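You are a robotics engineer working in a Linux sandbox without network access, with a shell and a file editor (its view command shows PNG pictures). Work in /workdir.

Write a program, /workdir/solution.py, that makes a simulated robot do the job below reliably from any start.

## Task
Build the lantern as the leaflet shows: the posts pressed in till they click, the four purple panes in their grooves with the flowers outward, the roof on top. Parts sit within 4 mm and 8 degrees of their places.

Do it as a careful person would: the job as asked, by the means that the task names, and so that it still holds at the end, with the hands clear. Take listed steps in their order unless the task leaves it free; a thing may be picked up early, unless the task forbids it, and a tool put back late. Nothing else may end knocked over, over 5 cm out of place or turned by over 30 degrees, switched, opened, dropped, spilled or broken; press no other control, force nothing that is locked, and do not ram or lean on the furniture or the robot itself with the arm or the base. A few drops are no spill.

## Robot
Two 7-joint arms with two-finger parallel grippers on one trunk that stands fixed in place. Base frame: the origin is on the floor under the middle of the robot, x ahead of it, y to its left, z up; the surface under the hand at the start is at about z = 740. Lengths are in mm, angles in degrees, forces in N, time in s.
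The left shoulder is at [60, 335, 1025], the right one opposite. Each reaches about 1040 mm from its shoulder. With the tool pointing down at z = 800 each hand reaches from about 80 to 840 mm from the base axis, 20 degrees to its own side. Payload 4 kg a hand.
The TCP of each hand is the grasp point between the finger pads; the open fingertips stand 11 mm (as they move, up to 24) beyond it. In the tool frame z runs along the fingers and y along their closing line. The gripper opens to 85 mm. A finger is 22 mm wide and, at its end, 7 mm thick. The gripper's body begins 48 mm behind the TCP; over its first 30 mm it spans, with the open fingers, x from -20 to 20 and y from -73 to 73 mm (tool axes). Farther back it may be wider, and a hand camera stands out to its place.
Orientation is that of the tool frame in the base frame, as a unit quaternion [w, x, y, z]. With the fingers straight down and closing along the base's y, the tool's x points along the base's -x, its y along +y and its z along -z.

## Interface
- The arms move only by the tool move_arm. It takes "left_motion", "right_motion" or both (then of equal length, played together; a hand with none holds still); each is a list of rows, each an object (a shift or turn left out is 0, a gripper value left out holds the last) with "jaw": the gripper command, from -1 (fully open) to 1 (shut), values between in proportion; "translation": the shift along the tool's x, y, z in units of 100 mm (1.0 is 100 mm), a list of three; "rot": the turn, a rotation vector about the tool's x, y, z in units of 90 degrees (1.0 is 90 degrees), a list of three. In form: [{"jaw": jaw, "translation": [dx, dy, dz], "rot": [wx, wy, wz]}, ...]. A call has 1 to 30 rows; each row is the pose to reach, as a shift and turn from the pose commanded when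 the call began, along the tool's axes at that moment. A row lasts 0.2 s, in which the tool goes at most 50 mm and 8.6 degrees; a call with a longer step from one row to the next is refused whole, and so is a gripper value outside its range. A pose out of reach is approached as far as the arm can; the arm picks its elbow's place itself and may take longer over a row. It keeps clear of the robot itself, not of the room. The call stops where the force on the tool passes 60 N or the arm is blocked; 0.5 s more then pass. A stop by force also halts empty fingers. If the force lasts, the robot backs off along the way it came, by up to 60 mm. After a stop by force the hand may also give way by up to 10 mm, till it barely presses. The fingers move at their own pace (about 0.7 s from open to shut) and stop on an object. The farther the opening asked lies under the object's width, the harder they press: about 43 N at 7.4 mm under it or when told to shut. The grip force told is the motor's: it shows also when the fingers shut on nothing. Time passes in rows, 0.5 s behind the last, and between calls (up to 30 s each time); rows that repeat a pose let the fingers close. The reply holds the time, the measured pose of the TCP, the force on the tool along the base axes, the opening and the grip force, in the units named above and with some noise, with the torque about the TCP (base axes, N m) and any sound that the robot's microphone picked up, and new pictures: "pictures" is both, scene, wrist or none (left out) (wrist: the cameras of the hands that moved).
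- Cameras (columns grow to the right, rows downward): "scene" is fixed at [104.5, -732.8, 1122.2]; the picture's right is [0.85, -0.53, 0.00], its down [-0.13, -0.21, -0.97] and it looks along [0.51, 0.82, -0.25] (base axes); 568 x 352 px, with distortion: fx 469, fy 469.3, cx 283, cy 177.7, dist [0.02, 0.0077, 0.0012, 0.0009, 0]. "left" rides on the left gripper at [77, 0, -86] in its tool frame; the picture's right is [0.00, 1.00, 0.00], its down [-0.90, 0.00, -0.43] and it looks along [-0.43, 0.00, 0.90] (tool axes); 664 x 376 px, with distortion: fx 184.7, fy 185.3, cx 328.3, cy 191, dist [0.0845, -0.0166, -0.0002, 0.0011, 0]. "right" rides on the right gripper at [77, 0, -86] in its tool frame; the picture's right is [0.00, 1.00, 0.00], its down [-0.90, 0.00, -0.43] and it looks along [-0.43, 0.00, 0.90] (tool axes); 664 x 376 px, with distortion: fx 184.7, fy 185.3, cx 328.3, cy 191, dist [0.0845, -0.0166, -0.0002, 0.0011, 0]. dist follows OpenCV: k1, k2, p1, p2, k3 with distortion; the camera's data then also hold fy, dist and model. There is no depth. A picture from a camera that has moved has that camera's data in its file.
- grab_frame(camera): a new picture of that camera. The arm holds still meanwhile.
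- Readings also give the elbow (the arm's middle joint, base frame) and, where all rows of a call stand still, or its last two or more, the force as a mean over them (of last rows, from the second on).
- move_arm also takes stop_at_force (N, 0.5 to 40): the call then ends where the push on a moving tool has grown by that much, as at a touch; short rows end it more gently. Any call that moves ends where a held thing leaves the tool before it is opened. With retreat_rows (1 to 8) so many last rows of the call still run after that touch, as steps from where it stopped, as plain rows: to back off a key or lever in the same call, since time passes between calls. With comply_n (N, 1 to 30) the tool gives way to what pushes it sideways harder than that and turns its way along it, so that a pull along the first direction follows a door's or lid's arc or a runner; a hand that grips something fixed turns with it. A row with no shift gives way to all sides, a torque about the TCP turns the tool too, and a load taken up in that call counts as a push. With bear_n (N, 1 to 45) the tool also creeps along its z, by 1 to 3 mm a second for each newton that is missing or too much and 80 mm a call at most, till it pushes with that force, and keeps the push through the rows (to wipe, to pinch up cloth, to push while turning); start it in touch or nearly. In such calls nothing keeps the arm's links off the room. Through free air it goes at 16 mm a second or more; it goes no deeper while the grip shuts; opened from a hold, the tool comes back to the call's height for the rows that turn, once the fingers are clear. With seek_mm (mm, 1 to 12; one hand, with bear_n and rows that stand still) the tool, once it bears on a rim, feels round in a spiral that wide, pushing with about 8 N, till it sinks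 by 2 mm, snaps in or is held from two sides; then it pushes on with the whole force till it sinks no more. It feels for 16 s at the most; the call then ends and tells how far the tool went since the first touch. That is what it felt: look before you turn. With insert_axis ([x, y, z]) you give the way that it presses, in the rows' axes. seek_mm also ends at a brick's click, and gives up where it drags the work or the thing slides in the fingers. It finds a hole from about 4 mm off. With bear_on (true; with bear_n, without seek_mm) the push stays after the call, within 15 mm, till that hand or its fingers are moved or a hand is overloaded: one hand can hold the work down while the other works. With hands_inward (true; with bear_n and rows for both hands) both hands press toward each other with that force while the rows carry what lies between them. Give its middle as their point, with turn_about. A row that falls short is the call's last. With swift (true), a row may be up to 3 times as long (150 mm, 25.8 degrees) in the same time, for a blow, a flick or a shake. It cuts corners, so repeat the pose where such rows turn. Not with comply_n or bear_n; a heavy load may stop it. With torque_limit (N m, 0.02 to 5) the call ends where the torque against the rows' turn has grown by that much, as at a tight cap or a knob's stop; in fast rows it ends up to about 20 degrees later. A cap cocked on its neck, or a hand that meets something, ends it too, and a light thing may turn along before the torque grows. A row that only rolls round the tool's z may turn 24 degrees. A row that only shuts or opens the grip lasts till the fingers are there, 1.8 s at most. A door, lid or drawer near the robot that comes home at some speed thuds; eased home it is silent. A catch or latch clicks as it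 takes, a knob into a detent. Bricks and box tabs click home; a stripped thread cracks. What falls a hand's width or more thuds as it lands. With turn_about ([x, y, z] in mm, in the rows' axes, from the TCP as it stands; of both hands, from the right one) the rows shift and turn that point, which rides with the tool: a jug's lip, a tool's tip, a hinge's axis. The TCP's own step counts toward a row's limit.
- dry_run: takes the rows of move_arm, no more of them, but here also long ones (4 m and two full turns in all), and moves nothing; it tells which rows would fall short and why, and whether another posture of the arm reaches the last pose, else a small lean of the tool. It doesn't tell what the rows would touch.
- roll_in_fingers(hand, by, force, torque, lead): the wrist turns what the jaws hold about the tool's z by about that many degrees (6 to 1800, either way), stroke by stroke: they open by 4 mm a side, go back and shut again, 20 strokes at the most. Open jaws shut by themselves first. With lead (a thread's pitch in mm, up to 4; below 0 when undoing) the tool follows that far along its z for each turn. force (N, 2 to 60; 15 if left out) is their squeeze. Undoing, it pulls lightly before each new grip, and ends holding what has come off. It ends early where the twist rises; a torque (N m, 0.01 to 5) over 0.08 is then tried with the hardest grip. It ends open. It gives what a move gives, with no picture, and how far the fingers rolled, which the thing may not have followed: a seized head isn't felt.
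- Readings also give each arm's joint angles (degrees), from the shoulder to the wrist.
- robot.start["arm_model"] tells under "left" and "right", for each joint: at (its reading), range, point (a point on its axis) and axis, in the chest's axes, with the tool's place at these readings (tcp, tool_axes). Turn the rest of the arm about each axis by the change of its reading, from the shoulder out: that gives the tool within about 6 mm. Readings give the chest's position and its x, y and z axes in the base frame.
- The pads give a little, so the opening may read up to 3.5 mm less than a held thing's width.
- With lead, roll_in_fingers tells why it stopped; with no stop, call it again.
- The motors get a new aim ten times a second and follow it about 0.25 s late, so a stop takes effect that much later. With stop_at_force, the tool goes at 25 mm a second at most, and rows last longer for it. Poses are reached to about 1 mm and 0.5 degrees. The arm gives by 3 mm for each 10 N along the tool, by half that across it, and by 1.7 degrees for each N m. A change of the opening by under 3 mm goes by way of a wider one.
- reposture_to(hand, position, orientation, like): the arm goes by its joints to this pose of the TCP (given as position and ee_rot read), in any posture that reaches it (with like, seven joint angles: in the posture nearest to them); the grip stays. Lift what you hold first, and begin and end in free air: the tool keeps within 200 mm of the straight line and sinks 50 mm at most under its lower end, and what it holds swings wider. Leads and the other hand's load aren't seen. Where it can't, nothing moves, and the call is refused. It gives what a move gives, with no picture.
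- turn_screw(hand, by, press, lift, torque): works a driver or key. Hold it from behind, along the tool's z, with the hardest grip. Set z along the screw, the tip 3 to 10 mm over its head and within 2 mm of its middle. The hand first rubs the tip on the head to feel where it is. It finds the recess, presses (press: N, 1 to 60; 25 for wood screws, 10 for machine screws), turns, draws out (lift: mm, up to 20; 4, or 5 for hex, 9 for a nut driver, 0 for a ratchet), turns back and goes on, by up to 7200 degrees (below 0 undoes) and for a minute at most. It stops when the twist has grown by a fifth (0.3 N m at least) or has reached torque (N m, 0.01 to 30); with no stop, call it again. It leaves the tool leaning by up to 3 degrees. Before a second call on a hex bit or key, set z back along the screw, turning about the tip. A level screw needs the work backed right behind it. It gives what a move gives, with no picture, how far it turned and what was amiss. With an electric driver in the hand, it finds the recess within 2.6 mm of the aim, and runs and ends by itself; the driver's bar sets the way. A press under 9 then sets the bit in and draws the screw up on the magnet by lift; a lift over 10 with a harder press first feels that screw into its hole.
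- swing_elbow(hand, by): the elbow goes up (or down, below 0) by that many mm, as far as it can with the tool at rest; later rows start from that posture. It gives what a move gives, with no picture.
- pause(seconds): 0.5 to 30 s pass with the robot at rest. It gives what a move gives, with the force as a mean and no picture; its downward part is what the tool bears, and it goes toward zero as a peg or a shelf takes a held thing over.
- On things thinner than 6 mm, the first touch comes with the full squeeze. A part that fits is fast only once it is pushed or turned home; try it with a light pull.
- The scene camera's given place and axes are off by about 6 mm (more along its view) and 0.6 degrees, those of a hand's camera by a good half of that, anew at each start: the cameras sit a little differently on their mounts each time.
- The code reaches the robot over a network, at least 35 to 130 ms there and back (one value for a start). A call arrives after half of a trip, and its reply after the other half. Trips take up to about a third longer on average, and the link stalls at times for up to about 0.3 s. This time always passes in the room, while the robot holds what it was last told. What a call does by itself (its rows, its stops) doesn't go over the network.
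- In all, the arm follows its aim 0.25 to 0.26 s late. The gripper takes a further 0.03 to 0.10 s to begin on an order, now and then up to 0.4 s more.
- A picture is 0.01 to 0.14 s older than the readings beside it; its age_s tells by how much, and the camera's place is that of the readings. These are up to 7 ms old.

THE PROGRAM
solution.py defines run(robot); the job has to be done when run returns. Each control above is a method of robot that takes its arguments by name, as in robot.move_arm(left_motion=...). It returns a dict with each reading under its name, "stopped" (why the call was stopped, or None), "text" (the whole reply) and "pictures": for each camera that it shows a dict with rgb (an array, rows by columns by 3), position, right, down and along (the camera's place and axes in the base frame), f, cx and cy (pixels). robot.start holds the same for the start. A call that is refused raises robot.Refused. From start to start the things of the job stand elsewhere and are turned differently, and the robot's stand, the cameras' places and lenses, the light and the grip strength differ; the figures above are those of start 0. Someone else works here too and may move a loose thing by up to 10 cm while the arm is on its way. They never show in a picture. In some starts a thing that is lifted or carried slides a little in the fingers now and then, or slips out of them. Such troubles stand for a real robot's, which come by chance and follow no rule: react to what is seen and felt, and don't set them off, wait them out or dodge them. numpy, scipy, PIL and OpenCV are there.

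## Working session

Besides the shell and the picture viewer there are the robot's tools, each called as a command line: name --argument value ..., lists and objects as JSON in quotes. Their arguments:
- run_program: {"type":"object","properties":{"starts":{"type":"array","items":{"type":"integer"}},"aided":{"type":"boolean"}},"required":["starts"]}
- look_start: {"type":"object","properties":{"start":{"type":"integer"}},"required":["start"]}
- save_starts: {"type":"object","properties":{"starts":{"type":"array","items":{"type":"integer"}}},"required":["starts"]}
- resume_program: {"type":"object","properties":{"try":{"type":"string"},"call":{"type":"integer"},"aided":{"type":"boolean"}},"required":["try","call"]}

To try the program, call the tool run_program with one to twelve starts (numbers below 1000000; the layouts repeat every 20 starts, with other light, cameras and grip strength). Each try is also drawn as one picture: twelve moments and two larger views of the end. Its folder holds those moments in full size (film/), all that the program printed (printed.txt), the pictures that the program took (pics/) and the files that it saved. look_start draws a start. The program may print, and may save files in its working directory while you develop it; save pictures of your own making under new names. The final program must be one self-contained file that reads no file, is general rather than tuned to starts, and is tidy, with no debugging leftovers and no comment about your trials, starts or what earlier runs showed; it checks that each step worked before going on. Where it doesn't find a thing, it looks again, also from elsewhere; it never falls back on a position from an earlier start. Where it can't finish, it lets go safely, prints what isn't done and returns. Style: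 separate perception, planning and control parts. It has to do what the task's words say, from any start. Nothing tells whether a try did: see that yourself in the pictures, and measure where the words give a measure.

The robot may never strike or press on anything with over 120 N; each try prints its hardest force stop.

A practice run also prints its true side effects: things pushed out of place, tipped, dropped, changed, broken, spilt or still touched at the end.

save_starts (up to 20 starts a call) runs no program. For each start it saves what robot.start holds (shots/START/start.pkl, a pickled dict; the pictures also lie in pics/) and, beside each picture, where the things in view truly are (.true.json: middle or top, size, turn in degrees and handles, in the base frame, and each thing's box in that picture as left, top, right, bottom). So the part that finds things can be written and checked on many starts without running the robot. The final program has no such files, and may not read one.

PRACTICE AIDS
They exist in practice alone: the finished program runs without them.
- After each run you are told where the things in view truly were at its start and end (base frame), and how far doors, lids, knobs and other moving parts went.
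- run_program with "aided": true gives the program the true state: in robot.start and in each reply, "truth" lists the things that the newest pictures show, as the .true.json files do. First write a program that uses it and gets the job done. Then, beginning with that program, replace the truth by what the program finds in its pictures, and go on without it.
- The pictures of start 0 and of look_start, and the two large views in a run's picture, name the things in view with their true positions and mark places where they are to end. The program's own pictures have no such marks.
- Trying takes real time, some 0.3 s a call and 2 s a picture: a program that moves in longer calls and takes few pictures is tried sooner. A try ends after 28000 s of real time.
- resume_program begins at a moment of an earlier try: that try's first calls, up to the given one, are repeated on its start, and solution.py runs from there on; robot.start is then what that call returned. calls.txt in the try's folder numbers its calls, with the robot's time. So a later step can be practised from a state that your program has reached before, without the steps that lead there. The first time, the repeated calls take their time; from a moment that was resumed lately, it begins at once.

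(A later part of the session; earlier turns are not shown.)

```bash
cd /workdir; cat src/d_plan.py src/e_ctl.py
```

```text
# =============================================================================
# Planning: the arms
# =============================================================================

def tool_pose(position, yaw, lean=(0, 0, 0)):
    return Pose(position, rotation(lean) @ rotation(yaw * Z) @ DOWN)


def yaw_and_lean(tool):
    """Splits a tool's orientation into a yaw and a lean from straight down."""
    lean = unit(np.cross(-Z, tool.R[:, 2])) * angle_between(-Z, tool.R[:, 2])
    return heading((rotation(-lean) @ tool.R @ DOWN)[:, 0]), lean


class Workspace:
    """What one arm reaches, and how its last joint has to stand for a pose."""

    def __init__(self, start, side):
        model = start["arm_model"][side]
        chest = Pose(start["chest position"], np.array(start["chest axes"], float).T)
        shoulder, elbow, wrist = (np.array(model["point"][k], float) for k in (1, 3, 5))
        upper, fore = np.linalg.norm(elbow - shoulder), np.linalg.norm(wrist - elbow)
        fold = np.radians(model["range"][3][1])
        self.sign = 1 if side == "left" else -1
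        self.shoulder = chest(shoulder)
        self.hand_length = float(np.linalg.norm(np.array(model["tcp"]) - wrist))
        self.farthest = upper + fore - 10
        self.nearest = np.sqrt(upper ** 2 + fore ** 2 + 2 * upper * fore * np.cos(fold)) + 8

    def to_wrist(self, tool):
        return tool.t - self.hand_length * tool.R[:, 2] - self.shoulder

    def margin(self, tool):
        """How far inside the arm's reach the pose lies."""
        stretch = np.linalg.norm(self.to_wrist(tool))
        return min(self.farthest - stretch, stretch - self.nearest)

    def within_reach(self, tool):
        """The pose, drawn in toward the shoulder at its own height if the arm is too short for it."""
        v = self.to_wrist(tool)
        excess = np.hypot(v[0], v[1]) - np.sqrt(self.farthest ** 2 - v[2] ** 2)
        return tool.shifted(-max(excess, 0) * direction(heading(v)))

    def roll(self, tool):
        """The last joint's angle for the pose, roughly."""
        return wrap(180 - self.sign * (yaw_and_lean(tool)[0] - heading(self.to_wrist(tool))))

    def unwound_yaw(self, tool, roll=None):
        """The tool's yaw, counted so that the last joint never passes its stop."""
        roll = self.roll(tool) if roll is None else roll
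        rough = heading(self.to_wrist(tool)) + self.sign * (180 - roll)
        return rough + wrap(yaw_and_lean(tool)[0] - rough)

    def strain(self, tool):
        """A cost that is high near the arm's limits and lowest with the camera to the side."""
        roll = self.roll(tool)
        return max(0, abs(roll) - 140) * 1.5 + max(0, 8 - self.margin(tool)) * 3 + abs(roll - 100) / 100

    def way_up(self, tool, height):
        rise = max(height - tool.t[2], 0)
        return [self.within_reach(tool.shifted(z * Z)).t for z in np.linspace(0, rise, int(rise / 38) + 2)[1:]]

    def route(self, start, goal, height):
        """Points up, across at the height and down, each with the share of the turn made by then."""
        up, down = self.way_up(start, height), self.way_up(goal, height)[::-1]
        return [(point, 0.0) for point in up] + [(point, 1.0) for point in down + [goal.t]]

    def park_pose(self):
        return tool_pose([340, 470 * self.sign, 1090], 75 * self.sign)

    def survey_poses(self, attempt):
        """Poses that show the arm's side of the table; each attempt has other ones."""
        spots = [(330, 280, 1085, 90), (430, 470, 1085, 90), (600, 320, 1060, 90), (430, 190, 1085, 90), (480, 50, 1050, 30)]
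        if attempt % 2:
            spots = [(480, 520, 1030, 130), (350, 380, 1040, 10), (620, 400, 1020, 0), (560, 170, 1030, 60), (380, 20, 1030, -20)]
        return [self.within_reach(tool_pose([x, self.sign * y, z], self.sign * yaw)) for x, y, z, yaw in spots]

    def poses_round(self, point, distance):
        """Poses that show the point from three sides, with the camera at about that distance."""
        bearing, poses = heading(point - self.shoulder), []
        for yaw, lean in ((70, 20), (170, 10), (270, 20)):
            tool = tool_pose([0, 0, 0], bearing + self.sign * yaw, -lean * direction(bearing + 90))
            poses.append(self.within_reach(tool.shifted(point - tool(distance * unit([-.25, 0, 1]) + CAMERA_PLACE))))
        return poses


# =============================================================================
# Planning: the parts
# =============================================================================

# Nothing on the table reaches up to this height while the lantern has no roof.
CLEAR_HEIGHT = 918.0

# How a shape is handled: the arm on whose side it is expected, the height of the grip on it, its
# width there, the opening that goes over it, the turns that the grip may have and that leave the
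# part as it is, how far over its seat it is lined up, and the force that tells it is down.
Handling = namedtuple("Handling", "side grip width opening grip_turns symmetry hover force")
QUARTERS, ANY_TURN = range(0, 360, 90), range(0, 360, 15)
HANDLING = {POST.name: Handling("left", -12, 2 * POST_HALF, 38, QUARTERS, QUARTERS, 22, 8),
            CANDLE.name: Handling("left", 32, 2 * CANDLE_RADIUS, 55, ANY_TURN, ANY_TURN, 16, 3),
            SHADE.name: Handling("left", 50, 2 * SHADE_RADIUS, 72, ANY_TURN, ANY_TURN, 16, 3),
            PANE.name: Handling("right", 45, PANE_THICKNESS, 24, (0, 180), (0,), 100, 4),
            ROOF.name: Handling("left", 49, 2 * KNOB_RADIUS, 50, QUARTERS, QUARTERS, 20, 4)}


def leaflet(base, spaces):
    """The parts at their places in the base's frame, in the order of building; far ones come first."""
    def far_first(parts, side):
        return sorted(parts, key=lambda p: -np.linalg.norm(base(p.pose.t) - spaces[side].shoulder))

    posts = [Part(POST, Pose(corner + POST_BODY * Z)) for corner in corners()]
    panes = [Part(PANE, upright(SOCKET_OFFSET * out + PANE_RADIUS * Z, heading(out) - 90)) for out, _ in sides()]
    panes.sort(key=lambda p: -base(p.pose.t)[0])
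    return (far_first(posts, HANDLING[POST.name].side) + [Part(CANDLE, Pose()), Part(SHADE, Pose())]
            + panes + [Part(ROOF, Pose(POST_BODY * Z))])


def obstacle_points(parts, near):
    points = np.vstack([pose(grid_in_box(*box, 6)) for shape, pose in parts for box in shape.boxes])
    return points[np.linalg.norm((points - near)[:, :2], axis=1) < 140]


def clearance(tool, opening, obstacles):
    """The least distance from the hand to the obstacle points, as it comes down along its fingers."""
    if not len(obstacles):
        return np.inf
    local = tool.inverse()(obstacles)
    return min(np.linalg.norm(np.maximum(np.maximum(np.array([*low[:2], -200]) - local, local - high), 0), axis=1).min()
               for low, high in hand_boxes(opening))


def cost(space, tool, opening, obstacles):
    return space.strain(tool) + 4 * max(0, 15 - clearance(tool, opening, obstacles))


def seats(held, place):
    """The tool's poses that put the held part at the place."""
    return [place @ turn(a * Z) @ held.pose.inverse() for a in HANDLING[held.shape.name].symmetry]


def grips_on(part):
    """The tool's poses, in the part's frame, that grip it more or less from above."""
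    handling = HANDLING[part.shape.name]
    grips = [upright(handling.grip * Z, a) @ Pose(R=DOWN) for a in handling.grip_turns]
    if part.shape is POST:
        crosswise = turn(90 * Y) @ Pose((5 - fingertip(handling.width)) * Z)
        grips += [upright(-depth * Z, a) @ crosswise @ turn(flip * Z)
                  for a in QUARTERS for flip in (0, 180) for depth in range(62, 111, 8)]
    return [grip for grip in grips if (part.pose @ grip).tilt > 125]


def is_crosswise(held):
    return abs(held.pose.R[2, 2]) < .5


def plan_pick(spaces, part, place, others):
    """The arm, and the tool's pose in the part's frame, that suit both picking the part up and setting it in."""
    handling, obstacles = HANDLING[part.shape.name], obstacle_points(others, part.pose.t)

    def total(choice):
        side, grip = choice
        tool, held = part.pose @ grip, Part(part.shape, grip.inverse())
        if is_crosswise(held):
            later = -grip.t[2] / 30 + 3 * (side == handling.side)
        else:
            later = min(map(spaces[side].strain, seats(held, place))) + 10 * (side != handling.side)
        return cost(spaces[side], tool, handling.opening, obstacles) + (180 - tool.tilt) / 5 + later

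    return min(itertools.product(spaces, grips_on(part)), key=total)


def has_room(spaces, part, place, others):
    """Whether a hand gets at the part without touching the others."""
    _, grip = plan_pick(spaces, part, place, others)
    return clearance(part.pose @ grip, HANDLING[part.shape.name].opening, obstacle_points(others, part.pose.t)) > 1


def before(grip, shape):
    """The grip, drawn back along the fingers till they are just clear of the part."""
    return grip @ Pose((box_corners(Part(shape, grip.inverse()))[:, 2].min() - 34) * Z)


def plan_offer(taker, held):
    """The tool's pose that holds a post, gripped crosswise, with its top toward the taker's shoulder."""
    lean = rotation(-45 * taker.sign * X)
    along, fingers = lean @ Z * np.sign(held.pose.R[0, 2]), lean @ Y * taker.sign
    axes = np.column_stack([along, np.cross(fingers, along), fingers])
    return Pose([430, 30 * taker.sign, 1030] - axes @ held.pose.t, axes)


def plan_take(post):
    """The grip on an offered post's top; it closes across the giver's, with the camera ahead."""
    grips = [upright(HANDLING[POST.name].grip * Z, a) @ Pose(R=DOWN) for a in QUARTERS]
    return max(grips, key=lambda grip: (post @ grip).R[0, 0])


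def plan_put_back(held, origin):
    """The tool's pose that returns a held part; a post that lay, and is now held by its top, is stood there."""
    tool = origin @ held.pose.inverse()
    if tool.tilt > 120:
        return tool
    middle = origin(-POST_BODY / 2 * Z)
    return tool_pose([*middle[:2], TABLE_Z + TENON_LENGTH + POST_BODY + held.pose.t[2]], heading(middle) + 180)


def plan_seat_turn(space, held, place, others):
    """Which of the part's equal turns to set it in with."""
    handling, obstacles = HANDLING[held.shape.name], obstacle_points(others, place.t)
    costs = [cost(space, seat, handling.opening, obstacles) for seat in seats(held, place)]
    return turn(handling.symmetry[int(np.argmin(costs))] * Z)


def as_gripped(tool, part, grip):
    """The part in the tool's frame once the fingers have centred it between them."""
    held, meant = tool.inverse() @ part.pose, grip.inverse()
    free = (0, 1, 1) if part.shape is ROOF else (0, 1, 0)
    return Part(part.shape, Pose(held.t * (1, 0, 1), rotation(rotation_vector(held.R @ meant.R.T) * free) @ meant.R))


def carry_height(held):
    """The TCP's height at which the held part passes over everything."""
    return CLEAR_HEIGHT + (max(box_corners(held)[:, 2].max(), 24) if held else 24)


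def raised(tool, height):
    return tool.shifted(max(height - tool.t[2], 0) * Z)


def look_offset(space, shape, pose):
    """How far aside the hand has to be to see a part at the pose, if not right over it."""
    if shape is PANE:
        return 60 * pose.R[:, 1] * np.sign(pose.R[:, 1] @ (space.shoulder - pose.t))
    return np.zeros(3)


def inspection_poses(space, tool, part):
    """Ever more searching sets of poses from which the hand that has set a part in can see it."""
    over = raised(tool, carry_height(None) + 35 * (part.shape is ROOF))
    aside = look_offset(space, *part)
    first = space.within_reach(over.shifted(1.6 * aside))
    second = space.within_reach(over.shifted(2.4 * aside) if aside.any() else over @ Pose(50 * X))
    return [first], [second], space.poses_round(part.pose.t, 300)


def roof_look_offset(space, tool):
    """The shift that takes a held roof out of the camera's sight of the lantern."""
    return min((220 * tool.R[:, 1] * sign for sign in (-1, 1)), key=lambda way: way @ (tool.t - space.shoulder))


def reach_margin(spaces, base):
    """How far inside the arms' reach the hardest step of the building lies."""
    margins = []
    for shape, pose in leaflet(base, spaces):
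        handling = HANDLING[shape.name]
        for height in (0, handling.hover + 3):
            margins.append(spaces[handling.side].margin(base @ pose @ Pose((handling.grip + height) * Z, DOWN)))
    return min(margins)


def plan_ring_grip(space, lantern):
    """The tool's pose with its shut fingertips on the base, in the middle of the ring."""
    base = lantern[0].pose
    tools = [tool_pose(base.t + fingertip(0) * Z, yaw) for yaw in ANY_TURN]
    obstacles = obstacle_points(lantern, base.t)
    return min(tools, key=lambda tool: cost(space, tool, 0, obstacles[obstacles[:, 2] > base.t[2]]))


def plan_slide(spaces, base, clutter, loose):
    """A short shift over bare table that brings the lantern within reach, or nearest to it."""
    def gap(points, shift):
        return np.abs(base.shifted(shift).inverse()(points)[:, :2]).max(1, initial=0).min(initial=200) - PLATE_HALF

    parts = np.vstack([np.empty((0, 3)), *map(box_corners, loose)])
    best, best_score = np.zeros(3), min(reach_margin(spaces, base), 10)
    for bearing in range(90, 271, 10):
        for length in range(10, 161, 10):
            shift = length * direction(bearing)
            room, elbow_room = gap(clutter, shift), gap(parts, shift)
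            if min(room, elbow_room) < min(6, gap(clutter, 0 * shift) - 1):
                break
            score = (min(reach_margin(spaces, base.shifted(shift)), 10) - length / 30
                     - max(0, 20 - room) / 4 - max(0, 50 - elbow_room) / 4)
            if score > best_score:
                best, best_score = shift, score
    return best


# =============================================================================
# Control
# =============================================================================

class Trouble(Exception):
    """A step did not go as planned."""


class Lost(Trouble):
    """A part is not where it should be; it was last known near the place."""

    def __init__(self, message, place):
        super().__init__(message)
        self.place = place


class Hand:
    """One arm with its gripper and camera. All moves start from the measured pose."""

    def __init__(self, robot, side):
        self.robot, self.side = robot, side
        self.space = Workspace(robot.start, side)
        self.camera = Camera()
        self.held = None
        self.clicked = False
        self._note(robot.start)

    def _note(self, reply):
        w, x, y, z = reply[f"{self.side}_ee_rot"]
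        self.reply = reply
        self.pose = Pose(reply[f"{self.side}_position"], Rotation.from_quat([x, y, z, w]).as_matrix())
        self.opening = reply[f"{self.side}_width"]
        self.force = np.array(reply.get(f"{self.side}_mean force", reply[f"{self.side}_force"]))
        self.joints = reply[f"{self.side}_joint angles"]
        self.clicked |= "snap" in str(reply.get("heard"))

    def _call(self, control, **arguments):
        try:
            self._note(control(**arguments))
        except self.robot.Refused as refusal:
            raise Trouble(f"the {self.side} arm refused a move: {refusal}") from refusal

    def _send(self, poses, opening=None, **options):
        """Plays the poses as one call; tells whether it ran to its end."""
        inverse = self.pose.inverse()
        rows = []
        for pose in poses:
            step = inverse @ pose
            rows.append({"translation": (step.t / 100).tolist(), "rot": (rotation_vector(step.R) / 90).tolist()})
            if opening is not None:
                rows[-1]["jaw"] = float(np.clip(1 - 2 * opening / FULL_OPENING, -1, 1))
        self._call(self.robot.move_arm, **{f"{self.side}_motion": rows}, **options)
        stopped = self.reply["stopped"]
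        if self.held and ("left the tool" in str(stopped) or not self.grips(self.held.shape)):
            shape, self.held = self.held.shape, None
            raise Lost(f"the {shape.name} left the fingers", self.pose.t)
        return not stopped

    def _rows(self, waypoints, goal, pace):
        """Poses a row apart through the waypoints, each a point and a share of the turn to the goal."""
        first = np.r_[self.space.unwound_yaw(self.pose, self.joints[6]), yaw_and_lean(self.pose)[1]]
        last = np.r_[self.space.unwound_yaw(goal), yaw_and_lean(goal)[1]]
        if self.pose.angle(goal) < 20 and self.pose.distance(goal) < 150:
            last[0] = first[0] + wrap(last[0] - first[0])
        states = np.array([np.r_[self.pose.t, first]]
                          + [np.r_[point, first + share * (last - first)] for point, share in waypoints])
        steps = np.diff(states, axis=0)
        lengths = np.maximum(np.linalg.norm(steps[:, :3], axis=1) / pace,
                             np.linalg.norm(steps[:, 3:], axis=1) / 7.5)
        poses = []
        for state, step, length in zip(states, steps, lengths):
            count = int(np.ceil(length - .02))
            for k in range(1, count + 1):
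                s = state + step * k / count
                poses.append(tool_pose(s[:3], s[3], s[4:]))
        return poses or [goal]

    def _follow(self, poses, opening=None, picture=False, **options):
        for k in range(0, len(poses), 27):
            rows, is_last = poses[k:k + 27], k + 27 >= len(poses)
            if is_last and picture:
                options["pictures"] = "wrist"
            if not self._send(rows + rows[-1:] * (2 if is_last and picture else 1), opening, **options):
                return False
        return True

    def _move(self, plan, goal, opening=None, picture=False, **options):
        """Follows the planned rows, once more if the arm falls short; gives the view if asked for one."""
        for _ in range(2):
            if not self._follow(plan(), opening, picture, **options):
                raise Trouble(f"the {self.side} arm was stopped: {self.reply['stopped']}")
            if self.pose.distance(goal) < 8 and self.pose.angle(goal) < 4:
                return self._view() if picture else None
            plan = lambda: self._rows([(goal.t, 1.0)], goal, 20)
        raise Trouble(f"the {self.side} arm fell short of its goal")

    def _view(self):
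        return View(self.reply["pictures"][self.side], self.pose.t, self.opening, self.camera)

    def go(self, goal, pace=40, **options):
        """Straight to the goal."""
        return self._move(lambda: self._rows([(goal.t, 1.0)], goal, pace), goal, **options)

    def creep(self, goal, **options):
        """Straight to the goal through tight places; a touch on the way is trouble."""
        return self.go(goal, 5, stop_at_force=6, **options)

    def travel(self, goal, height=0.0, **options):
        """To the goal by way of a height that clears everything."""
        height = max(height, carry_height(self.held))
        return self._move(lambda: self._rows(self.space.route(self.pose, goal, height), goal, 40), goal, **options)

    def rise(self, offset, pace=20, **options):
        return self.go(self.space.within_reach(self.pose.shifted(offset * Z)), pace, **options)

    def draw_back(self, distance):
        """Back along the fingers."""
        self.go(self.space.within_reach(self.pose @ Pose(-distance * Z)), 12)

    def settle(self, goal, tolerance, tries):
        """Corrects the pose till it is within the tolerance across."""
        for _ in range(tries):
            if np.linalg.norm((self.pose.t - goal.t)[:2]) < tolerance and self.pose.distance(goal) < 2.5:
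                break
            self.go(goal, pace=8)

    def feel(self, offset, force, pace):
        """Moves by the offset till the push has grown by the force; tells whether it touched."""
        count = int(np.ceil(np.linalg.norm(offset) / pace))
        poses = [self.pose.shifted(np.array(offset) * k / count) for k in range(1, count + 1)]
        return not self._follow(poses, stop_at_force=force)

    def grips(self, shape):
        width = HANDLING[shape.name].width
        return max(width - 4, width / 2) < self.opening < width + 3

    def set_opening(self, opening):
        self.held = None
        self._send([self.pose] * 3, opening)

    def take(self, part, grip):
        """Moves in to the grip, or nearly, and shuts the fingers; the part is held if they stop at its width."""
        goal = part.pose @ grip
        try:
            self.creep(goal)
            self.settle(goal, 1.0, 2)
        except Trouble:
            if self.pose.distance(goal) > 7:
                raise
            self.draw_back(1.5)
        self.set_opening(0)
        dbg('grip', self.pose, self.opening, self.force)
        if self.grips(part.shape):
            self.held = as_gripped(self.pose, part, grip)

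    def fingers(self):
        return Part(Shape("hand", None, hand_boxes(self.opening)), self.pose)

    def is_wound_up(self):
        """Whether the shoulder's joints have drifted far from the posture with the elbow up."""
        return abs(self.joints[2]) > 65 or self.joints[1] < -10

    def take_posture(self, goal):
        """Goes to the goal with the elbow up."""
        x, y, z, w = Rotation.from_matrix(goal.R).as_quat()
        bearing = -self.space.sign * heading(self.space.to_wrist(goal))
        self._call(self.robot.reposture_to, hand=self.side, position=goal.t.tolist(), orientation=[w, x, y, z],
                   like=[bearing, 5, 0, 100, 0, 75, self.space.roll(goal)])
```

```bash
cd /workdir; cat src/f_job.py
```

```text
# =============================================================================
# The job
# =============================================================================

class Job:
    """Builds the lantern part by part; one arm works while the other is parked."""

    ATTEMPTS = 6

    def __init__(self, robot):
        self.hands = {side: Hand(robot, side) for side in ("left", "right")}
        self.spaces = {side: hand.space for side, hand in self.hands.items()}
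        self.scene = Scene()
        self.hand = None
        self.picked_from = None
        self.to_do = [POST] * 4 + [CANDLE, SHADE] + [PANE] * 4 + [ROOF]

    def use(self, side):
        if self.hand is not self.hands[side] or self.hand.is_wound_up():
            self.park()
            self.hand = self.hands[side]
            self.hand.take_posture(self.hand.space.park_pose())
        return self.hand

    def park(self):
        if self.hand:
            self.hand.travel(self.hand.space.park_pose(), 1000)
            self.hand = None

    def carrier(self):
        return next((hand for hand in self.hands.values() if hand.held), None)

    def free_sides(self, point):
        """The sides whose hands are empty, the nearer to the point first."""
        return sorted((side for side, hand in self.hands.items() if not hand.held),
                      key=lambda side: np.linalg.norm(point - self.spaces[side].shoulder))

    # ---- Looking

    def look_from(self, side, poses):
        hand = self.use(side)
        return [hand.travel(pose, picture=True) for pose in poses]

    def sweeps(self, point):
        """Ever more sets of views to search in: round the point first, then of the whole table."""
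        point, sides = np.array([*point[:2], TABLE_Z]), self.free_sides(point)
        yield self.look_from(sides[0], self.spaces[sides[0]].poses_round(point, 350))
        for attempt, side in itertools.product(range(2), sides):
            yield self.look_from(side, self.spaces[side].survey_poses(attempt))

    def get_bearings(self, side):
        """Surveys one arm's side, calibrates its camera on the base and notes the parts there."""
        hand, scene = self.use(side), self.scene
        for attempt in range(4):
            views = self.look_from(side, hand.space.survey_poses(attempt))
            hand.camera.learn_table(views)
            if (scene.base is None or attempt) and not scene.find_base(views):
                continue
            close = [hand.go(pose, picture=True) for pose in hand.space.poses_round(scene.base.t, 225)]
            base, supports = calibrate(views + close, scene.base)
            dbg('calibrated', side, base, hand.camera.error, np.array(supports))
            if len(supports) and min(supports[-len(close):]) > .55:
                scene.base = upright([*base.t[:2], TABLE_Z + BASE_HEIGHT], base.yaw)
                for shape in (POST, CANDLE, SHADE, PANE, ROOF):
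                    if HANDLING[shape.name].side == side:
                        scene.take_stock(views, shape, self.to_do.count(shape))
                return views + close
            hand.camera.error = np.zeros(6)
        raise Trouble("the base was not found")

    def search(self, shape, point):
        """Looks for a part whose place is not known, beginning near the point."""
        if not any(self.scene.add_stray(views, shape) for views in self.sweeps(point)):
            raise Trouble(f"a {shape.name} was not found")

    def confirm(self, part, views):
        seen = self.scene.confirm(part, views)
        if seen is None:
            raise Lost(f"the {part.shape.name} is not where it was", part.pose.t)
        return seen

    def lantern_stayed(self, view):
        """Whether the view shows the lantern about where it was; if not, it is looked for."""
        hand, scene = self.hand, self.scene
        if scene.track([view], [Part(hand.held.shape, view.tool @ hand.held.pose)] if hand.held else []):
            return True
        if not any(scene.find_base(views) for views in self.sweeps(scene.base.t)):
            raise Trouble("the lantern was not found again")
        self.use(hand.side)
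        return False

    # ---- Fetching

    def bring_base_near(self):
        """Slides the base by its ring, while that is empty, if the arms would not reach all its places."""
        scene = self.scene
        for _ in range(4):
            dbg('margin', reach_margin(self.spaces, scene.base))
            if reach_margin(self.spaces, scene.base) > (-8 if scene.built else 0) or CANDLE not in self.to_do:
                return
            shift = plan_slide(self.spaces, scene.base, scene.clutter, scene.loose)
            dbg('slide', shift)
            if not shift.any():
                return
            hand = self.use(self.free_sides(scene.base.t)[0])
            in_ring = lambda height: plan_ring_grip(hand.space, scene.lantern()).shifted(height * Z)
            hand.travel(hand.space.within_reach(raised(in_ring(0), carry_height(None))), opening=0)
            if not self.lantern_stayed(hand.creep(in_ring(70), picture=True)):
                continue
            hand.creep(in_ring(8))
            if hand.feel(-14 * Z, 3, 1.2) and hand.pose.t[2] < in_ring(RING_HEIGHT / 2).t[2]:
                hand.go(hand.pose.shifted(1.0 * Z))
                start = hand.pose.t
                hand.feel(shift + 7 * unit(shift), 15, 5)
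                dbg(' dragged', hand.pose.t - start, hand.force)
                hand.go(hand.pose.shifted(-3 * unit(shift)))
                scene.base = scene.base.shifted((hand.pose.t - start) * (1, 1, 0) - 4 * unit(shift))
            self.lantern_stayed(hand.rise(90, picture=True))

    def approach(self, part, place):
        """Brings a hand close to the part, looking on the way; gives the part as seen and the grip on it."""
        side, grip = plan_pick(self.spaces, part, place, self.scene.besides(part))
        hand = self.use(side)
        over = lambda tool: hand.space.within_reach(raised(tool, carry_height(None)))
        lookout = over((part.pose @ before(grip, part.shape)).shifted(look_offset(hand.space, *part)))
        views = [hand.travel(lookout, opening=HANDLING[part.shape.name].opening, picture=True)]
        part = self.confirm(part, views)
        for _ in range(3):
            _, grip = plan_pick({side: hand.space}, part, place, self.scene.besides(part))
            ready = part.pose @ before(grip, part.shape)
            hand.travel(over(ready))
            views.append(hand.creep(ready, picture=True))
            if part.shape is not PANE:
                part = self.confirm(part, views)
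            if (part.pose @ grip).angle(ready) < 20:
                return part, grip
        raise Trouble(f"the views do not agree on how the {part.shape.name} lies")

    def pick(self, step):
        """Picks up a part for the step."""
        scene, place = self.scene, self.scene.base @ step.pose
        if not scene.loose_of(step.shape):
            self.search(step.shape, place.t)
        parts = scene.loose_of(step.shape)
        part = next((p for p in parts if has_room(self.spaces, p, place, scene.besides(p))), parts[0])
        part, grip = self.approach(part, place)
        self.hand.take(part, grip)
        scene.forget(part)
        self.picked_from = part.pose
        if not self.hand.held:
            raise Lost(f"the fingers missed the {part.shape.name}", part.pose.t)
        self.hand.go(self.hand.space.within_reach(self.hand.pose @ Pose(-25 * Z)), 10)

    def hand_over(self):
        """Passes a post that was picked up lying to the other hand, which takes it by its top."""
        giver, opening = self.hand, HANDLING[POST.name].opening
        taker = self.hands[self.free_sides(giver.pose.t)[0]]
        giver.travel(plan_offer(taker.space, giver.held), 1010)
        post = giver.pose @ giver.held.pose
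        grip = plan_take(post)
        try:
            taker.take_posture(taker.space.park_pose())
            views = [taker.go(post @ grip @ Pose(-110 * Z), opening=opening, picture=True),
                     taker.creep(post @ before(grip, POST), picture=True)]
            seen = fit(views, POST.edges, post, (2, 2, 6, 2, 2, 2), [giver.fingers()])
            dbg('  offered', post.inverse() @ seen.pose, seen.support, pin_vote(views, seen.pose))
            if pin_vote(views, seen.pose) < 0:
                giver.held = Part(POST, giver.held.pose @ END_FOR_END)
            elif seen.support > .5:
                taker.take(Part(POST, seen.pose), grip)
            if not taker.held:
                raise Trouble("the other hand did not get the post")
        except Trouble:
            self.withdraw(taker, opening)
            raise
        self.hand = taker
        self.withdraw(giver, opening)

    def withdraw(self, hand, opening):
        hand.set_opening(opening)
        hand.draw_back(70)
        hand.go(hand.space.park_pose())

    # ---- Setting in

    def line_up(self, step):
        """Brings the held part over its place; gives the tool's pose that seats it."""
        hand, scene = self.hand, self.scene
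        for _ in range(3):
            place = step.pose @ plan_seat_turn(hand.space, hand.held, scene.base @ step.pose, scene.lantern())
            seat = lambda: scene.base @ place @ hand.held.pose.inverse()
            lookout = raised(seat(), carry_height(hand.held))
            if step.shape is ROOF:
                lookout = lookout.shifted(roof_look_offset(hand.space, lookout))
            view = hand.travel(hand.space.within_reach(lookout), picture=True)
            hand.held = measure_held(view, hand.held)
            if not self.lantern_stayed(view):
                continue
            if step.shape is ROOF:
                hand.travel(hand.space.within_reach(raised(seat(), carry_height(hand.held))))
            view = hand.creep(seat().shifted(HANDLING[step.shape.name].hover * Z), picture=True)
            hand.held = measure_held(view, hand.held)
            if step.shape is ROOF or self.lantern_stayed(view):
                return seat()
        raise Trouble("the lantern does not stay in sight")

    def lower(self, shape, seat):
        """Lowers the held part by touch; tells whether it went home."""
        hand, handling = self.hand, HANDLING[shape.name]
        above_seat = lambda: hand.pose.t[2] - seat.t[2]
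        hand.settle(seat.shifted(handling.hover * Z), .6, 4)
        hand.clicked = False
        touched = shape is PANE and hand.feel(-(above_seat() - 10) * Z, handling.force, 3.4)
        touched = touched or hand.feel(-(above_seat() + 8) * Z, handling.force, 1.4)
        dbg(' felt', touched, hand.pose.t - seat.t, hand.force)
        if shape is POST:
            for force in (12, 18):
                if not hand.clicked and above_seat() < 6:
                    hand.feel(-10 * Z, force, 1.3)
                    dbg(' pushed', hand.pose.t - seat.t, hand.force)
            return hand.clicked
        return touched and above_seat() < (32 if shape is PANE else 3.5)

    def set_in(self, step):
        """Sets the held part in its place and lets go."""
        hand, handling = self.hand, HANDLING[step.shape.name]
        for dx, dy in ((0, 0), (0, 0), (1.5, 0), (-1.5, 0), (0, 1.5), (0, -1.5)):
            seat = self.line_up(step) @ Pose((dx, dy, 0))
            if self.lower(step.shape, seat):
                hand.set_opening(handling.opening)
                hand.rise(45, 12)
                return
            hand.rise(max(seat.t[2] + handling.hover - hand.pose.t[2], 5), 10)
        raise Trouble(f"the {step.shape.name} does not go in")

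    def check(self, step):
        """Counts the part as built if the hand's camera shows it in its place."""
        hand, scene = self.hand, self.scene
        for poses in inspection_poses(hand.space, hand.pose, scene.placed(step)):
            views = [hand.travel(pose, picture=True) for pose in poses]
            if step.shape is not ROOF:
                scene.track(views, [scene.placed(step)])
            part, place = scene.inspect(views, step), scene.placed(step).pose
            if part is not None and part.pose.distance(place) < 3.8 and part.pose.angle(place) < 7:
                scene.built.append(step)
                return
        if part is None:
            raise Lost(f"the {step.shape.name} is not in its place", place.t)
        scene.loose.insert(0, part)
        raise Trouble(f"the {step.shape.name} is not seated")

    # ---- The whole

    def recover(self, shape, trouble):
        """Frees the working hand from where it got stuck, and looks for the part if that was lost."""
        if self.hand:
            if not self.hand.held:
                self.hand.set_opening(HANDLING[shape.name].opening)
            self.hand.draw_back(25)
        if isinstance(trouble, Lost):
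            self.search(shape, trouble.place)

    def install(self, step):
        """Gets one part into the lantern, starting anew from wherever an attempt has left it."""
        trouble = None
        for _ in range(self.ATTEMPTS):
            try:
                if trouble:
                    self.recover(step.shape, trouble)
                self.bring_base_near()
                if self.carrier():
                    self.use(self.carrier().side)
                else:
                    self.pick(step)
                if is_crosswise(self.hand.held):
                    self.hand_over()
                self.set_in(step)
                self.check(step)
                self.to_do.remove(step.shape)
                return
            except Trouble as error:
                trouble = error
                dbg('TROUBLE', step.shape.name, trouble)
                print(f"Trouble with a {step.shape.name}: {trouble}.")
        raise trouble

    def build(self):
        for hand in self.hands.values():
            hand.take_posture(hand.space.park_pose())
        views = self.get_bearings("left") + self.get_bearings("right")
        self.scene.clutter = cluttered_places(views, self.scene.base)
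        for step in leaflet(self.scene.base, self.spaces):
            self.install(step)

    def finish(self):
        """Sets down what is still held, about where it came from, and takes the hands clear."""
        if self.carrier():
            hand = self.use(self.carrier().side)
            shape, goal = hand.held.shape, plan_put_back(hand.held, self.picked_from)
            hand.travel(hand.space.within_reach(raised(goal, carry_height(hand.held))))
            hand.feel(goal.t - hand.pose.t - 15 * Z, 3, 3)
            hand.set_opening(HANDLING[shape.name].opening)
        self.park()


def run(robot):
    job = Job(robot)
    for stage in (job.build, job.finish):
        try:
            stage()
        except Trouble as trouble:
            print(f"Stopped: {trouble}.")
    if job.to_do:
        print(f"Not done; not yet in the lantern: {', '.join(shape.name for shape in job.to_do)}.")
    else:
        print("The lantern is built.")
```

```bash
cd /workdir; cat dev/off.py dev/pv.py dev/build.py dev/wrap.py dev/job4.py dev/ed.py; cat runs/017_start105/printed.txt; ls runs/017_start105; ls runs/017_start105/pics | head -100
```

```text
import sys,pickle,glob,json,time
sys.path.insert(0,'/workdir')
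from mont import mont
def load_src(*names):
    src=''.join(open(f'/workdir/src/{n}.py').read() for n in names)
    exec(compile(src,'src','exec'),globals())
def draw(view,fits,scale=2,crop=None):
    im=cv2.resize(view.rgb[...,::-1].astype(np.uint8),None,fx=scale,fy=scale,interpolation=cv2.INTER_CUBIC)
    pts=[]
    for f in fits:
        for p in f.probes:
            if p.view is view and len(p.points):
                off,fd=p.peaks();px=view.project(f.pose(p.points));pts.append(px)
                for q,o,g in zip(px,off,fd):
                    cv2.circle(im,tuple(int(v) for v in np.rint(((q+.5)*scale-.5)*8)),8,(0,255,0) if g and abs(o)<1 else (255,0,255),-1,cv2.LINE_AA,3)
    if crop and pts:
        c=(np.vstack(pts).min(0)+np.vstack(pts).max(0))/2*scale
        im=cv2.getRectSubPix(im,(crop,crop),tuple(np.rint(c).astype(float)))
    return im
def P(p): return f'{np.round(p.t,1)} yaw {p.yaw:.1f} tilt {p.tilt:.1f}'
def load_log(run):
    return pickle.load(open(f'/workdir/runs/{run}/log.pkl','rb'))
def views_of(log,mounts):
    V={}
    for i,(m,kw,o) in enumerate(log):
        if i and isinstance(o,dict):
            for c,p in (o.get('pictures') or {}).items():
                if c in mounts:
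                    p=dict(p,rgb=cv2.imdecode(p['rgb'],1))
                    v=View(p,np.array(o[c+'_position']),o[c+'_width'],mounts[c]);v.side=c;v.i=i;v.truth=o.get('truth');V[i]=v
    return V
def tr(log,name,i=0): return [t for t in log[i][2]['truth'] if name in t['name']]
def calibrated(run):
    log=load_log(run);e,t,y=pickle.load(open(f'/workdir/dev/cal_{run}.pkl','rb'))
    M={'left':Camera(),'right':Camera()}
    for k in M: M[k].error=e[k]
    return log,views_of(log,M),upright(t,y)
def overlay(view,model,pose,half=50,scale=5,covers=(),centre=None):
    p=Probe(view,model,pose,3,covers)
    c=np.rint(view.project(pose(centre)) if centre is not None else (p.pixels.min(0)+p.pixels.max(0))/2)
    im=cv2.getRectSubPix(view.rgb[...,::-1].astype(np.uint8),(2*half+1,2*half+1),tuple(c))
    im=cv2.resize(im,None,fx=scale,fy=scale,interpolation=cv2.INTER_CUBIC)
    off,fd=p.peaks()
    for q,o,g in zip(p.pixels,off,fd):
        q=(q-c+half+.5)*scale-.5
        cv2.circle(im,tuple(int(v) for v in np.rint(q*8)),10,(0,255,0) if g and abs(o)<1 else (255,0,255),-1,cv2.LINE_AA,3)
    return im
import re,os
def survey_run(s):
    run=glob.glob(f'/workdir/runs/00[89]_start{s}')[0];log=pickle.load(open(run+'/log.pkl','rb'))
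    M={'left':Camera(),'right':Camera()};V=views_of(log,M)
    txt=open(run+'/dbg.txt').read() if os.path.exists(run+'/dbg.txt') else open(run+'/printed.txt').read()
    E={k:np.array(re.search(r'\] '+k+r' \(.*?\) \[(.*?)\]',txt).group(1).split(),float) for k in M}
    T={}
    for m,kw,o in log:
        for t in o.get('truth') or []:
            if not any(np.linalg.norm(np.subtract(t['centre'],u['centre']))<5 for u in T.get(t['name'],[])): T.setdefault(t['name'],[]).append(t)
    return [v for v in V.values() if v.side=='left'],[v for v in V.values() if v.side=='right'],M,E,T
ALL=('a_head','b_see','c_find','c2_scene','d_plan')
def job_run(run):
    run=glob.glob('/workdir/runs/'+run)[0];log=pickle.load(open(run+'/log.pkl','rb'));txt=open(run+'/dbg.txt').read()
    M={'left':Camera(),'right':Camera()};V=views_of(log,M)
    for k in M:
        m=re.search(r'calibrated '+k+r' \(.*?\) \[(.*?)\]',txt)
        if m: M[k].error=np.array(m.group(1).split(),float);M[k].learn_table([v for v in V.values() if v.side==k][:5])
    return log,V,txt
def calls(txt,pat): return [int(m.group(1)) for m in re.finditer(r'^\[(\d+) \d+\] +'+pat,txt,re.M)]
from off import *
def view_of(f,cam):
    p=json.load(open(f[:-4]+'.json'));p['rgb']=cv2.imread(f)[...,::-1]
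    axes=np.column_stack([p[k] for k in ('right','down','along')])
    import off
    R=off.Rotation.from_matrix(axes).as_matrix()@off.CAMERA_AXES.T
    return off.View(p,np.array(p['position'])-R@off.CAMERA_PLACE,cam[1],cam[0])
import sys,re
names=['a_head','b_see','c_find','c2_scene','d_plan','e_ctl','f_job']
s=''.join(open(f'/workdir/src/{n}.py').read() for n in names)
if sys.argv[1:]==['final']:
    s=''.join(l for l in s.splitlines(True) if not l.lstrip().startswith('dbg('))
    assert 'dbg' not in s
else:
    s+='\nCALLS,SECS=900,2400\n'+''.join(open(f).read() for f in sys.argv[1:])+open('/workdir/dev/wrap.py').read()
compile(s,'solution.py','exec')
open('/workdir/solution.py','w').write(s);print(len(s.splitlines()),'lines')

# ---- development wrapper
import time as _time, pickle as _pickle, traceback as _tb
np.set_printoptions(precision=2, suppress=True, linewidth=200)
class _Budget(BaseException): pass
class _Proxy:
    def __init__(s, robot, calls, secs):
        s._r = robot; s.start = robot.start; s.Refused = robot.Refused
        s.log = [('start', {}, s._strip(robot.start))]; s.n = 0; s.calls = calls; s.end = _time.time() + secs
    def _strip(s, o):
        o = dict(o)
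        if o.get('pictures'):
            o['pictures'] = {c: {k: (cv2.imencode('.png', v)[1] if k == 'rgb' else v) for k, v in p.items()} for c, p in o['pictures'].items()}
        return o
    def __getattr__(s, name):
        f = getattr(s._r, name)
        def g(**kw):
            s.n += 1
            if s.n > s.calls or _time.time() > s.end: raise _Budget()
            o = f(**kw); s.last = o
            s.log.append((name, kw, s._strip(o) if isinstance(o, dict) else o))
            if isinstance(o, dict) and ('heard' in o.get('text', '') or o.get('stopped')):
                dbg('  >>', *[l for l in o['text'].split('\n') if 'heard' in l], (o.get('stopped') or '').replace('the force on the tool changed by as much as was asked', 'TOUCH').split(';')[0])
            return o
        return g
PX = [None]; _F = open('dbg.txt', 'w')
def dbg(*a):
    p = PX[0]
    print('[%d %.0f]' % (p.n, getattr(p, 'last', p.start).get('time', 0)), *[('(%s y%.1f t%.1f)' % (np.round(x.t, 1), x.yaw, x.tilt) if isinstance(x, Pose) else round(float(x), 2) if isinstance(x, (float, np.floating)) else x) for x in a], file=_F, flush=True)
_run = run
def run(robot):
    p = PX[0] = _Proxy(robot, CALLS, SECS); t = _time.time()
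    try: _run(p)
    except _Budget: print('BUDGET')
    except Exception: print(_tb.format_exc())
    _pickle.dump(p.log, open('log.pkl', 'wb'))
    dbg('calls', p.n, 'wall', round(_time.time() - t), 'cpu', round(_time.process_time()))

_line_up=Job.line_up;_n=[0,set()]
def _dropping(self,step):
    k=len(self.scene.built);h=self.hand;sc=self.scene
    if k in (0,2) and k not in _n[1]:
        _n[1].add(k);rng=np.random.default_rng(int(PX[0].start['left_position'][0]*10)+k+SEED)
        seat=sc.base@step.pose@plan_seat_turn(h.space,h.held,sc.base@step.pose,sc.lantern())@h.held.pose.inverse()
        goal=h.space.within_reach(raised(seat,carry_height(h.held)))
        rows=h._rows(h.space.route(h.pose,goal,carry_height(h.held)),goal,40)
        n=rng.integers(len(rows)//2,len(rows));h.held=None
        inv=h.pose.inverse();R=[]
        for j,p in enumerate(rows[:min(n+3,30)]):
            s=inv@p;R.append({'translation':(s.t/100).tolist(),'rot':(rotation_vector(s.R)/90).tolist(),'jaw':1.0 if j<n else .45})
        h._note(h.robot.move_arm(**{h.side+'_motion':R}));dbg('DROP',h.pose)
        raise Lost('dropped on purpose',h.pose.t)
    return _line_up(self,step)
Job.line_up=_dropping;SEED=1
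_leaflet=leaflet
leaflet=lambda b,s:_leaflet(b,s)[:4] if sys._getframe(1).f_code.co_name=='build' else _leaflet(b,s)
import sys
def sub(f,a,b,n=1):
    f='/workdir/src/'+f+'.py';s=open(f).read();assert s.count(a)>=1,(f,a);open(f,'w').write(s.replace(a,b) if n==0 else s.replace(a,b,n))
def between(f,a,b,new):
    f='/workdir/src/'+f+'.py';s=open(f).read();i=s.index(a);j=len(s) if b is None else s.index(b,i);open(f,'w').write(s[:i]+new+s[j:])
Trouble with a post: the post left the fingers.
Trouble with a post: the other hand did not get the post.
Trouble with a post: the other hand did not get the post.
Trouble with a post: the other hand did not get the post.
Trouble with a post: the other hand did not get the post.
Trouble with a post: the other hand did not get the post.
Stopped: the other hand did not get the post.
Not done; not yet in the lantern: post, candle, shade, pane, pane, pane, pane, roof.
calls.txt
film
film.png
pics
printed.txt
solution.py
000_left.json
000_left.png
000_right.json
000_right.png
000_scene.json
000_scene.png
005_left.json
005_left.png
006_left.json
006_left.png
008_left.json
008_left.png
009_left.json
009_left.png
010_left.json
010_left.png
012_left.json
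012_left.png
013_left.json
013_left.png
015_left.json
015_left.png
019_right.json
019_right.png
020_right.json
020_right.png
022_right.json
022_right.png
023_right.json
023_right.png
024_right.json
024_right.png
026_right.json
026_right.png
027_right.json
027_right.png
029_right.json
029_right.png
033_left.json
033_left.png
036_left.json
036_left.png
042_left.json
042_left.png
046_left.json
046_left.png
052_left.json
052_left.png
053_left.json
053_left.png
056_left.json
056_left.png
063_left.json
063_left.png
066_left.json
066_left.png
071_left.json
071_left.png
072_left.json
072_left.png
074_left.json
074_left.png
080_left.json
080_left.png
083_left.json
083_left.png
088_left.json
088_left.png
089_left.json
089_left.png
091_left.json
091_left.png
096_left.json
096_left.png
099_left.json
099_left.png
100_left.json
100_left.png
102_left.json
102_left.png
106_right.json
106_right.png
110_right.json
110_right.png
118_left.json
118_left.png
119_left.json
119_left.png
127_left.json
127_left.png
128_left.json
128_left.png
136_left.json
136_left.png
137_left.json
137_left.png
145_left.json
145_left.png
146_left.json
146_left.png
```

```bash
cd /workdir; cat runs/017_start100/printed.txt; cat dev/slip.py; cat dev/fallen.py; cat dev/drops.py; ls runs/017_start100; head -c 1500 runs/017_start100/calls.txt
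```

```text
Trouble with a pane: the pane left the fingers.
Trouble with a pane: a pane was not found.
Trouble with a pane: a pane was not found.
Trouble with a pane: a pane was not found.
Trouble with a pane: a pane was not found.
Trouble with a pane: a pane was not found.
Trouble with a pane: a pane was not found.
Trouble with a pane: a pane was not found.
Stopped: a pane was not found.
Not done; not yet in the lantern: pane, roof.
import pickle,sys,numpy as np,glob
from scipy.spatial.transform import Rotation as Ro
np.set_printoptions(precision=1,suppress=True,linewidth=200)
for run in sorted(sum((glob.glob('/workdir/runs/'+a) for a in sys.argv[1:]),[])):
    log=pickle.load(open(run+'/log.pkl','rb'));ref={};ev=[]
    for i,(m,kw,o) in enumerate(log):
        if not isinstance(o,dict) or 'left_position' not in o: continue
        if 'left the tool' in str(o.get('stopped')): ev.append(f'{i} t{o["time"]} OUT {o.get("heard")}')
        for s in ('left','right'):
            if o[s+'_gripper_force']<10 or o[s+'_width']<.4: ref.pop(s,None);continue
            w,x,y,z=o[s+'_ee_rot'];R=Ro.from_quat([x,y,z,w]).as_matrix();p=np.array(o[s+'_position'])
            c=[(R.T@(t['centre']-p),t) for t in o.get('truth') or [] if 'board' not in t['name'] and 'base' not in t['name']]
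            W={'grooved post':18,'battery candle':37,'amber shade':52,'purple pane':1,'lantern roof':25}
            c=[q for q in c if abs(W.get(q[1]['name'],-9)-o[s+'_width'])<3 and np.linalg.norm(q[0])<70]
            if not c: continue
            v,t=min(c,key=lambda q:np.linalg.norm(q[0][:2]))
            if s not in ref: ref[s]=(v,t['tilt'],o['time'])
            elif np.linalg.norm(v-ref[s][0])>2.2 or abs(t['tilt']-ref[s][1])>2.5:
                ev.append(f"{i} t{o['time']} +{o['time']-ref[s][2]:.0f}s {t['name'].split()[-1]} d{v-ref[s][0]} tilt{t['tilt']}");ref[s]=(v,t['tilt'],ref[s][2])
    print(run.split('/')[-1],' | '.join(ev))
END_FOR_END = Pose(-POST_BODY * Z, rotation(180 * Y))


def fallen_post_edges(eye):
    """A post seen from its side shows both its ends and its tenon."""
    pieces = [post_edges(eye)] + prism_outline(eye, POST_HALF, -1, 0, ANY_STEP, 2.0, ends=(1,))
    return join(pieces + prism_outline(eye, TENON_HALF, -POST_BODY - TENON_LENGTH, -POST_BODY, ANY_STEP, 2.0, ends=(-1,)))


def groove_guesses(view, covers):
    """Poses of lying posts that would explain the picture's thin dark lines on pale wood."""
    filled = cv2.morphologyEx(view.rgb, cv2.MORPH_CLOSE, np.ones((5, 5)))
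    depth = 1 - (view.rgb[..., 1] + 8) / (filled[..., 1] + 8)
    marks = depth * view.likeness(filled, "pine wood") * view.open_area(covers) > .1
    lines, guesses = cv2.HoughLinesP(np.uint8(marks), 1, np.pi / 180, 25, minLineLength=25, maxLineGap=4), []
    for ends in np.reshape([] if lines is None else lines, (-1, 2, 2)):
        a, b = view.cast(ends, TABLE_Z + 26)
        middle = upright((a + b) / 2 - POST_HALF * Z, heading(a - b))
        flanks = [middle(grid_in_box((-35, y, POST_HALF), (35, y, POST_HALF), 7)) for y in (-5, 5)]
        if 80 < np.linalg.norm(a - b) < 150 and min(colour_share([view], f, "pine wood") for f in flanks) > .6:
            guesses.append(middle @ Pose(POST_BODY / 2 * X, rotation(90 * Y)))
    return guesses


def pin_vote(views, post):
    """Above zero if the brass pin is at the top of the pose, below zero if it is at the other end."""
    pin = grid_in_box((-1, -1, 3), (1, 1, 7), 2)
    return colour_share(views, post(pin), "brass") - colour_share(views, (post @ END_FOR_END)(pin), "brass")
from off import *
import off
load_src(*ALL); from off import *
off.dbg=lambda *a:None
def cases(pat='012_*'):
    for run in sorted(glob.glob('/workdir/runs/'+pat)):
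        name=run.split('/')[-1]
        if not os.path.exists(run+'/log.pkl'): continue
        log,V,txt=job_run(name)
        m=re.search(r'calibrated left \(\[(.*?)\] y(.*?) t',txt)
        base=upright(np.array(m.group(1).split(),float),float(m.group(2)))
        for n in calls(txt,'SURVEYED'):
            vs=[V[i] for i in sorted(V) if i<=n][-5:]
            T=[]
            for v in vs:
                for t in v.truth or []:
                    if 'post' in t['name'] and not any(np.linalg.norm(np.subtract(t['centre'],u['centre']))<3 for u in T): T.append(t)
            yield name,n,vs,base,T
if __name__=='__main__':
    for name,n,vs,base,T in cases():
        print(name,n,[(t['name'],np.round(t['centre']).tolist(),t.get('tilt'),t.get('yaw')) for t in T])
    print(T[0])
calls.txt
film
film.png
pics
printed.txt
solution.py
1 2.4 s reposture_to
2 6.0 s reposture_to
3 6.8 s reposture_to
4 8.8 s move_arm
5 11.0 s move_arm
6 13.2 s move_arm
7 15.5 s move_arm
8 18.1 s move_arm
9 21.9 s move_arm
10 25.8 s move_arm
11 29.6 s move_arm
12 44.0 s move_arm
13 44.8 s reposture_to
14 46.8 s move_arm
15 49.1 s move_arm
16 51.3 s move_arm
17 53.6 s move_arm
18 56.2 s move_arm
19 58.3 s move_arm
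20 62.1 s move_arm
21 66.0 s move_arm
22 80.6 s move_arm
23 83.8 s reposture_to
24 86.1 s move_arm
25 87.2 s move_arm
26 88.8 s move_arm
27 91.9 s move_arm
28 93.5 s move_arm
29 95.0 s move_arm
30 98.8 s move_arm
31 105.2 s move_arm
32 106.9 s move_arm
33 108.0 s move_arm
34 113.1 s move_arm
35 114.5 s move_arm
36 116.2 s move_arm
37 117.4 s move_arm
38 120.8 s move_arm
39 121.9 s move_arm
40 123.5 s move_arm
41 126.6 s move_arm
42 127.6 s move_arm
43 129.2 s move_arm
44 130.6 s move_arm
45 134.9 s move_arm
46 141.3 s move_arm
47 142.7 s move_arm
48 143.9 s move_arm
49 144.9 s move_arm
50 150.0 s move_arm
51 151.4 s move_arm
52 153.1 s move_arm
53 154.3 s move_arm
54 157.6 s move_arm
55 158.9 s move_arm
56 160.8 s move_arm
57 163.9 s move_arm
58 165.5 s move_arm
59 166.9 s move_arm
60 169.9 s move_arm
61 176.4 s move_arm
62 178.1 s move_arm
63 179.3 s move_arm
64 184.1 s move_arm
65 185.6 s move_arm
66 187.2 s move_arm
67 188.4 s move_arm
68 191.0 s move_arm
69 192.1 s move_arm
70 193.7 s move_arm
71 196.8 s move_arm
72 198.4 s move_arm
73 199.8 s move_arm
74 203.5 s move_arm
75 209.9 s move_arm
76 211.5 s move_arm
77 
```

```bash
cd /workdir; ls runs/017_start100/pics | grep png | sed -n '48,75p' | tr '\n' ' '; cat mont.py; ls shots | head -30; cat start0/pics/000_scene.true.json 2>/dev/null | head -c 600; ls start0 start0/pics
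```

```text
135_left.png 141_left.png 145_right.png 147_right.png 156_right.png 157_right.png 159_right.png 160_right.png 161_right.png 162_right.png 163_right.png 165_right.png 168_left.png 169_left.png 170_left.png 172_left.png 173_left.png 176_right.png 177_right.png 180_right.png 182_right.png 183_right.png 187_left.png 188_left.png 191_left.png 193_left.png 194_left.png 200_right.png import sys,cv2,numpy as np
def mont(files,cols,out,scale=1):
    ims=[cv2.imread(f) if isinstance(f,str) else f for f in files]
    ims=[cv2.resize(i,None,fx=scale,fy=scale,interpolation=cv2.INTER_CUBIC if scale>1 else cv2.INTER_AREA) for i in ims]
    h=max(i.shape[0] for i in ims);w=max(i.shape[1] for i in ims)
    rows=(len(ims)+cols-1)//cols
    M=np.zeros((rows*h,cols*w,3),np.uint8)
    for k,i in enumerate(ims):
        M[k//cols*h:k//cols*h+i.shape[0],k%cols*w:k%cols*w+i.shape[1]]=i
    cv2.imwrite(out,M)
if __name__=='__main__':
    mont(sys.argv[4:],int(sys.argv[2]),sys.argv[1],float(sys.argv[3]))
0
1
10
11
12
13
14
15
16
17
18
19
2
3
4
5
6
7
8
9
start0:
pics

start0/pics:
000_left.json
000_left.png
000_right.json
000_right.png
000_scene.json
000_scene.png
```

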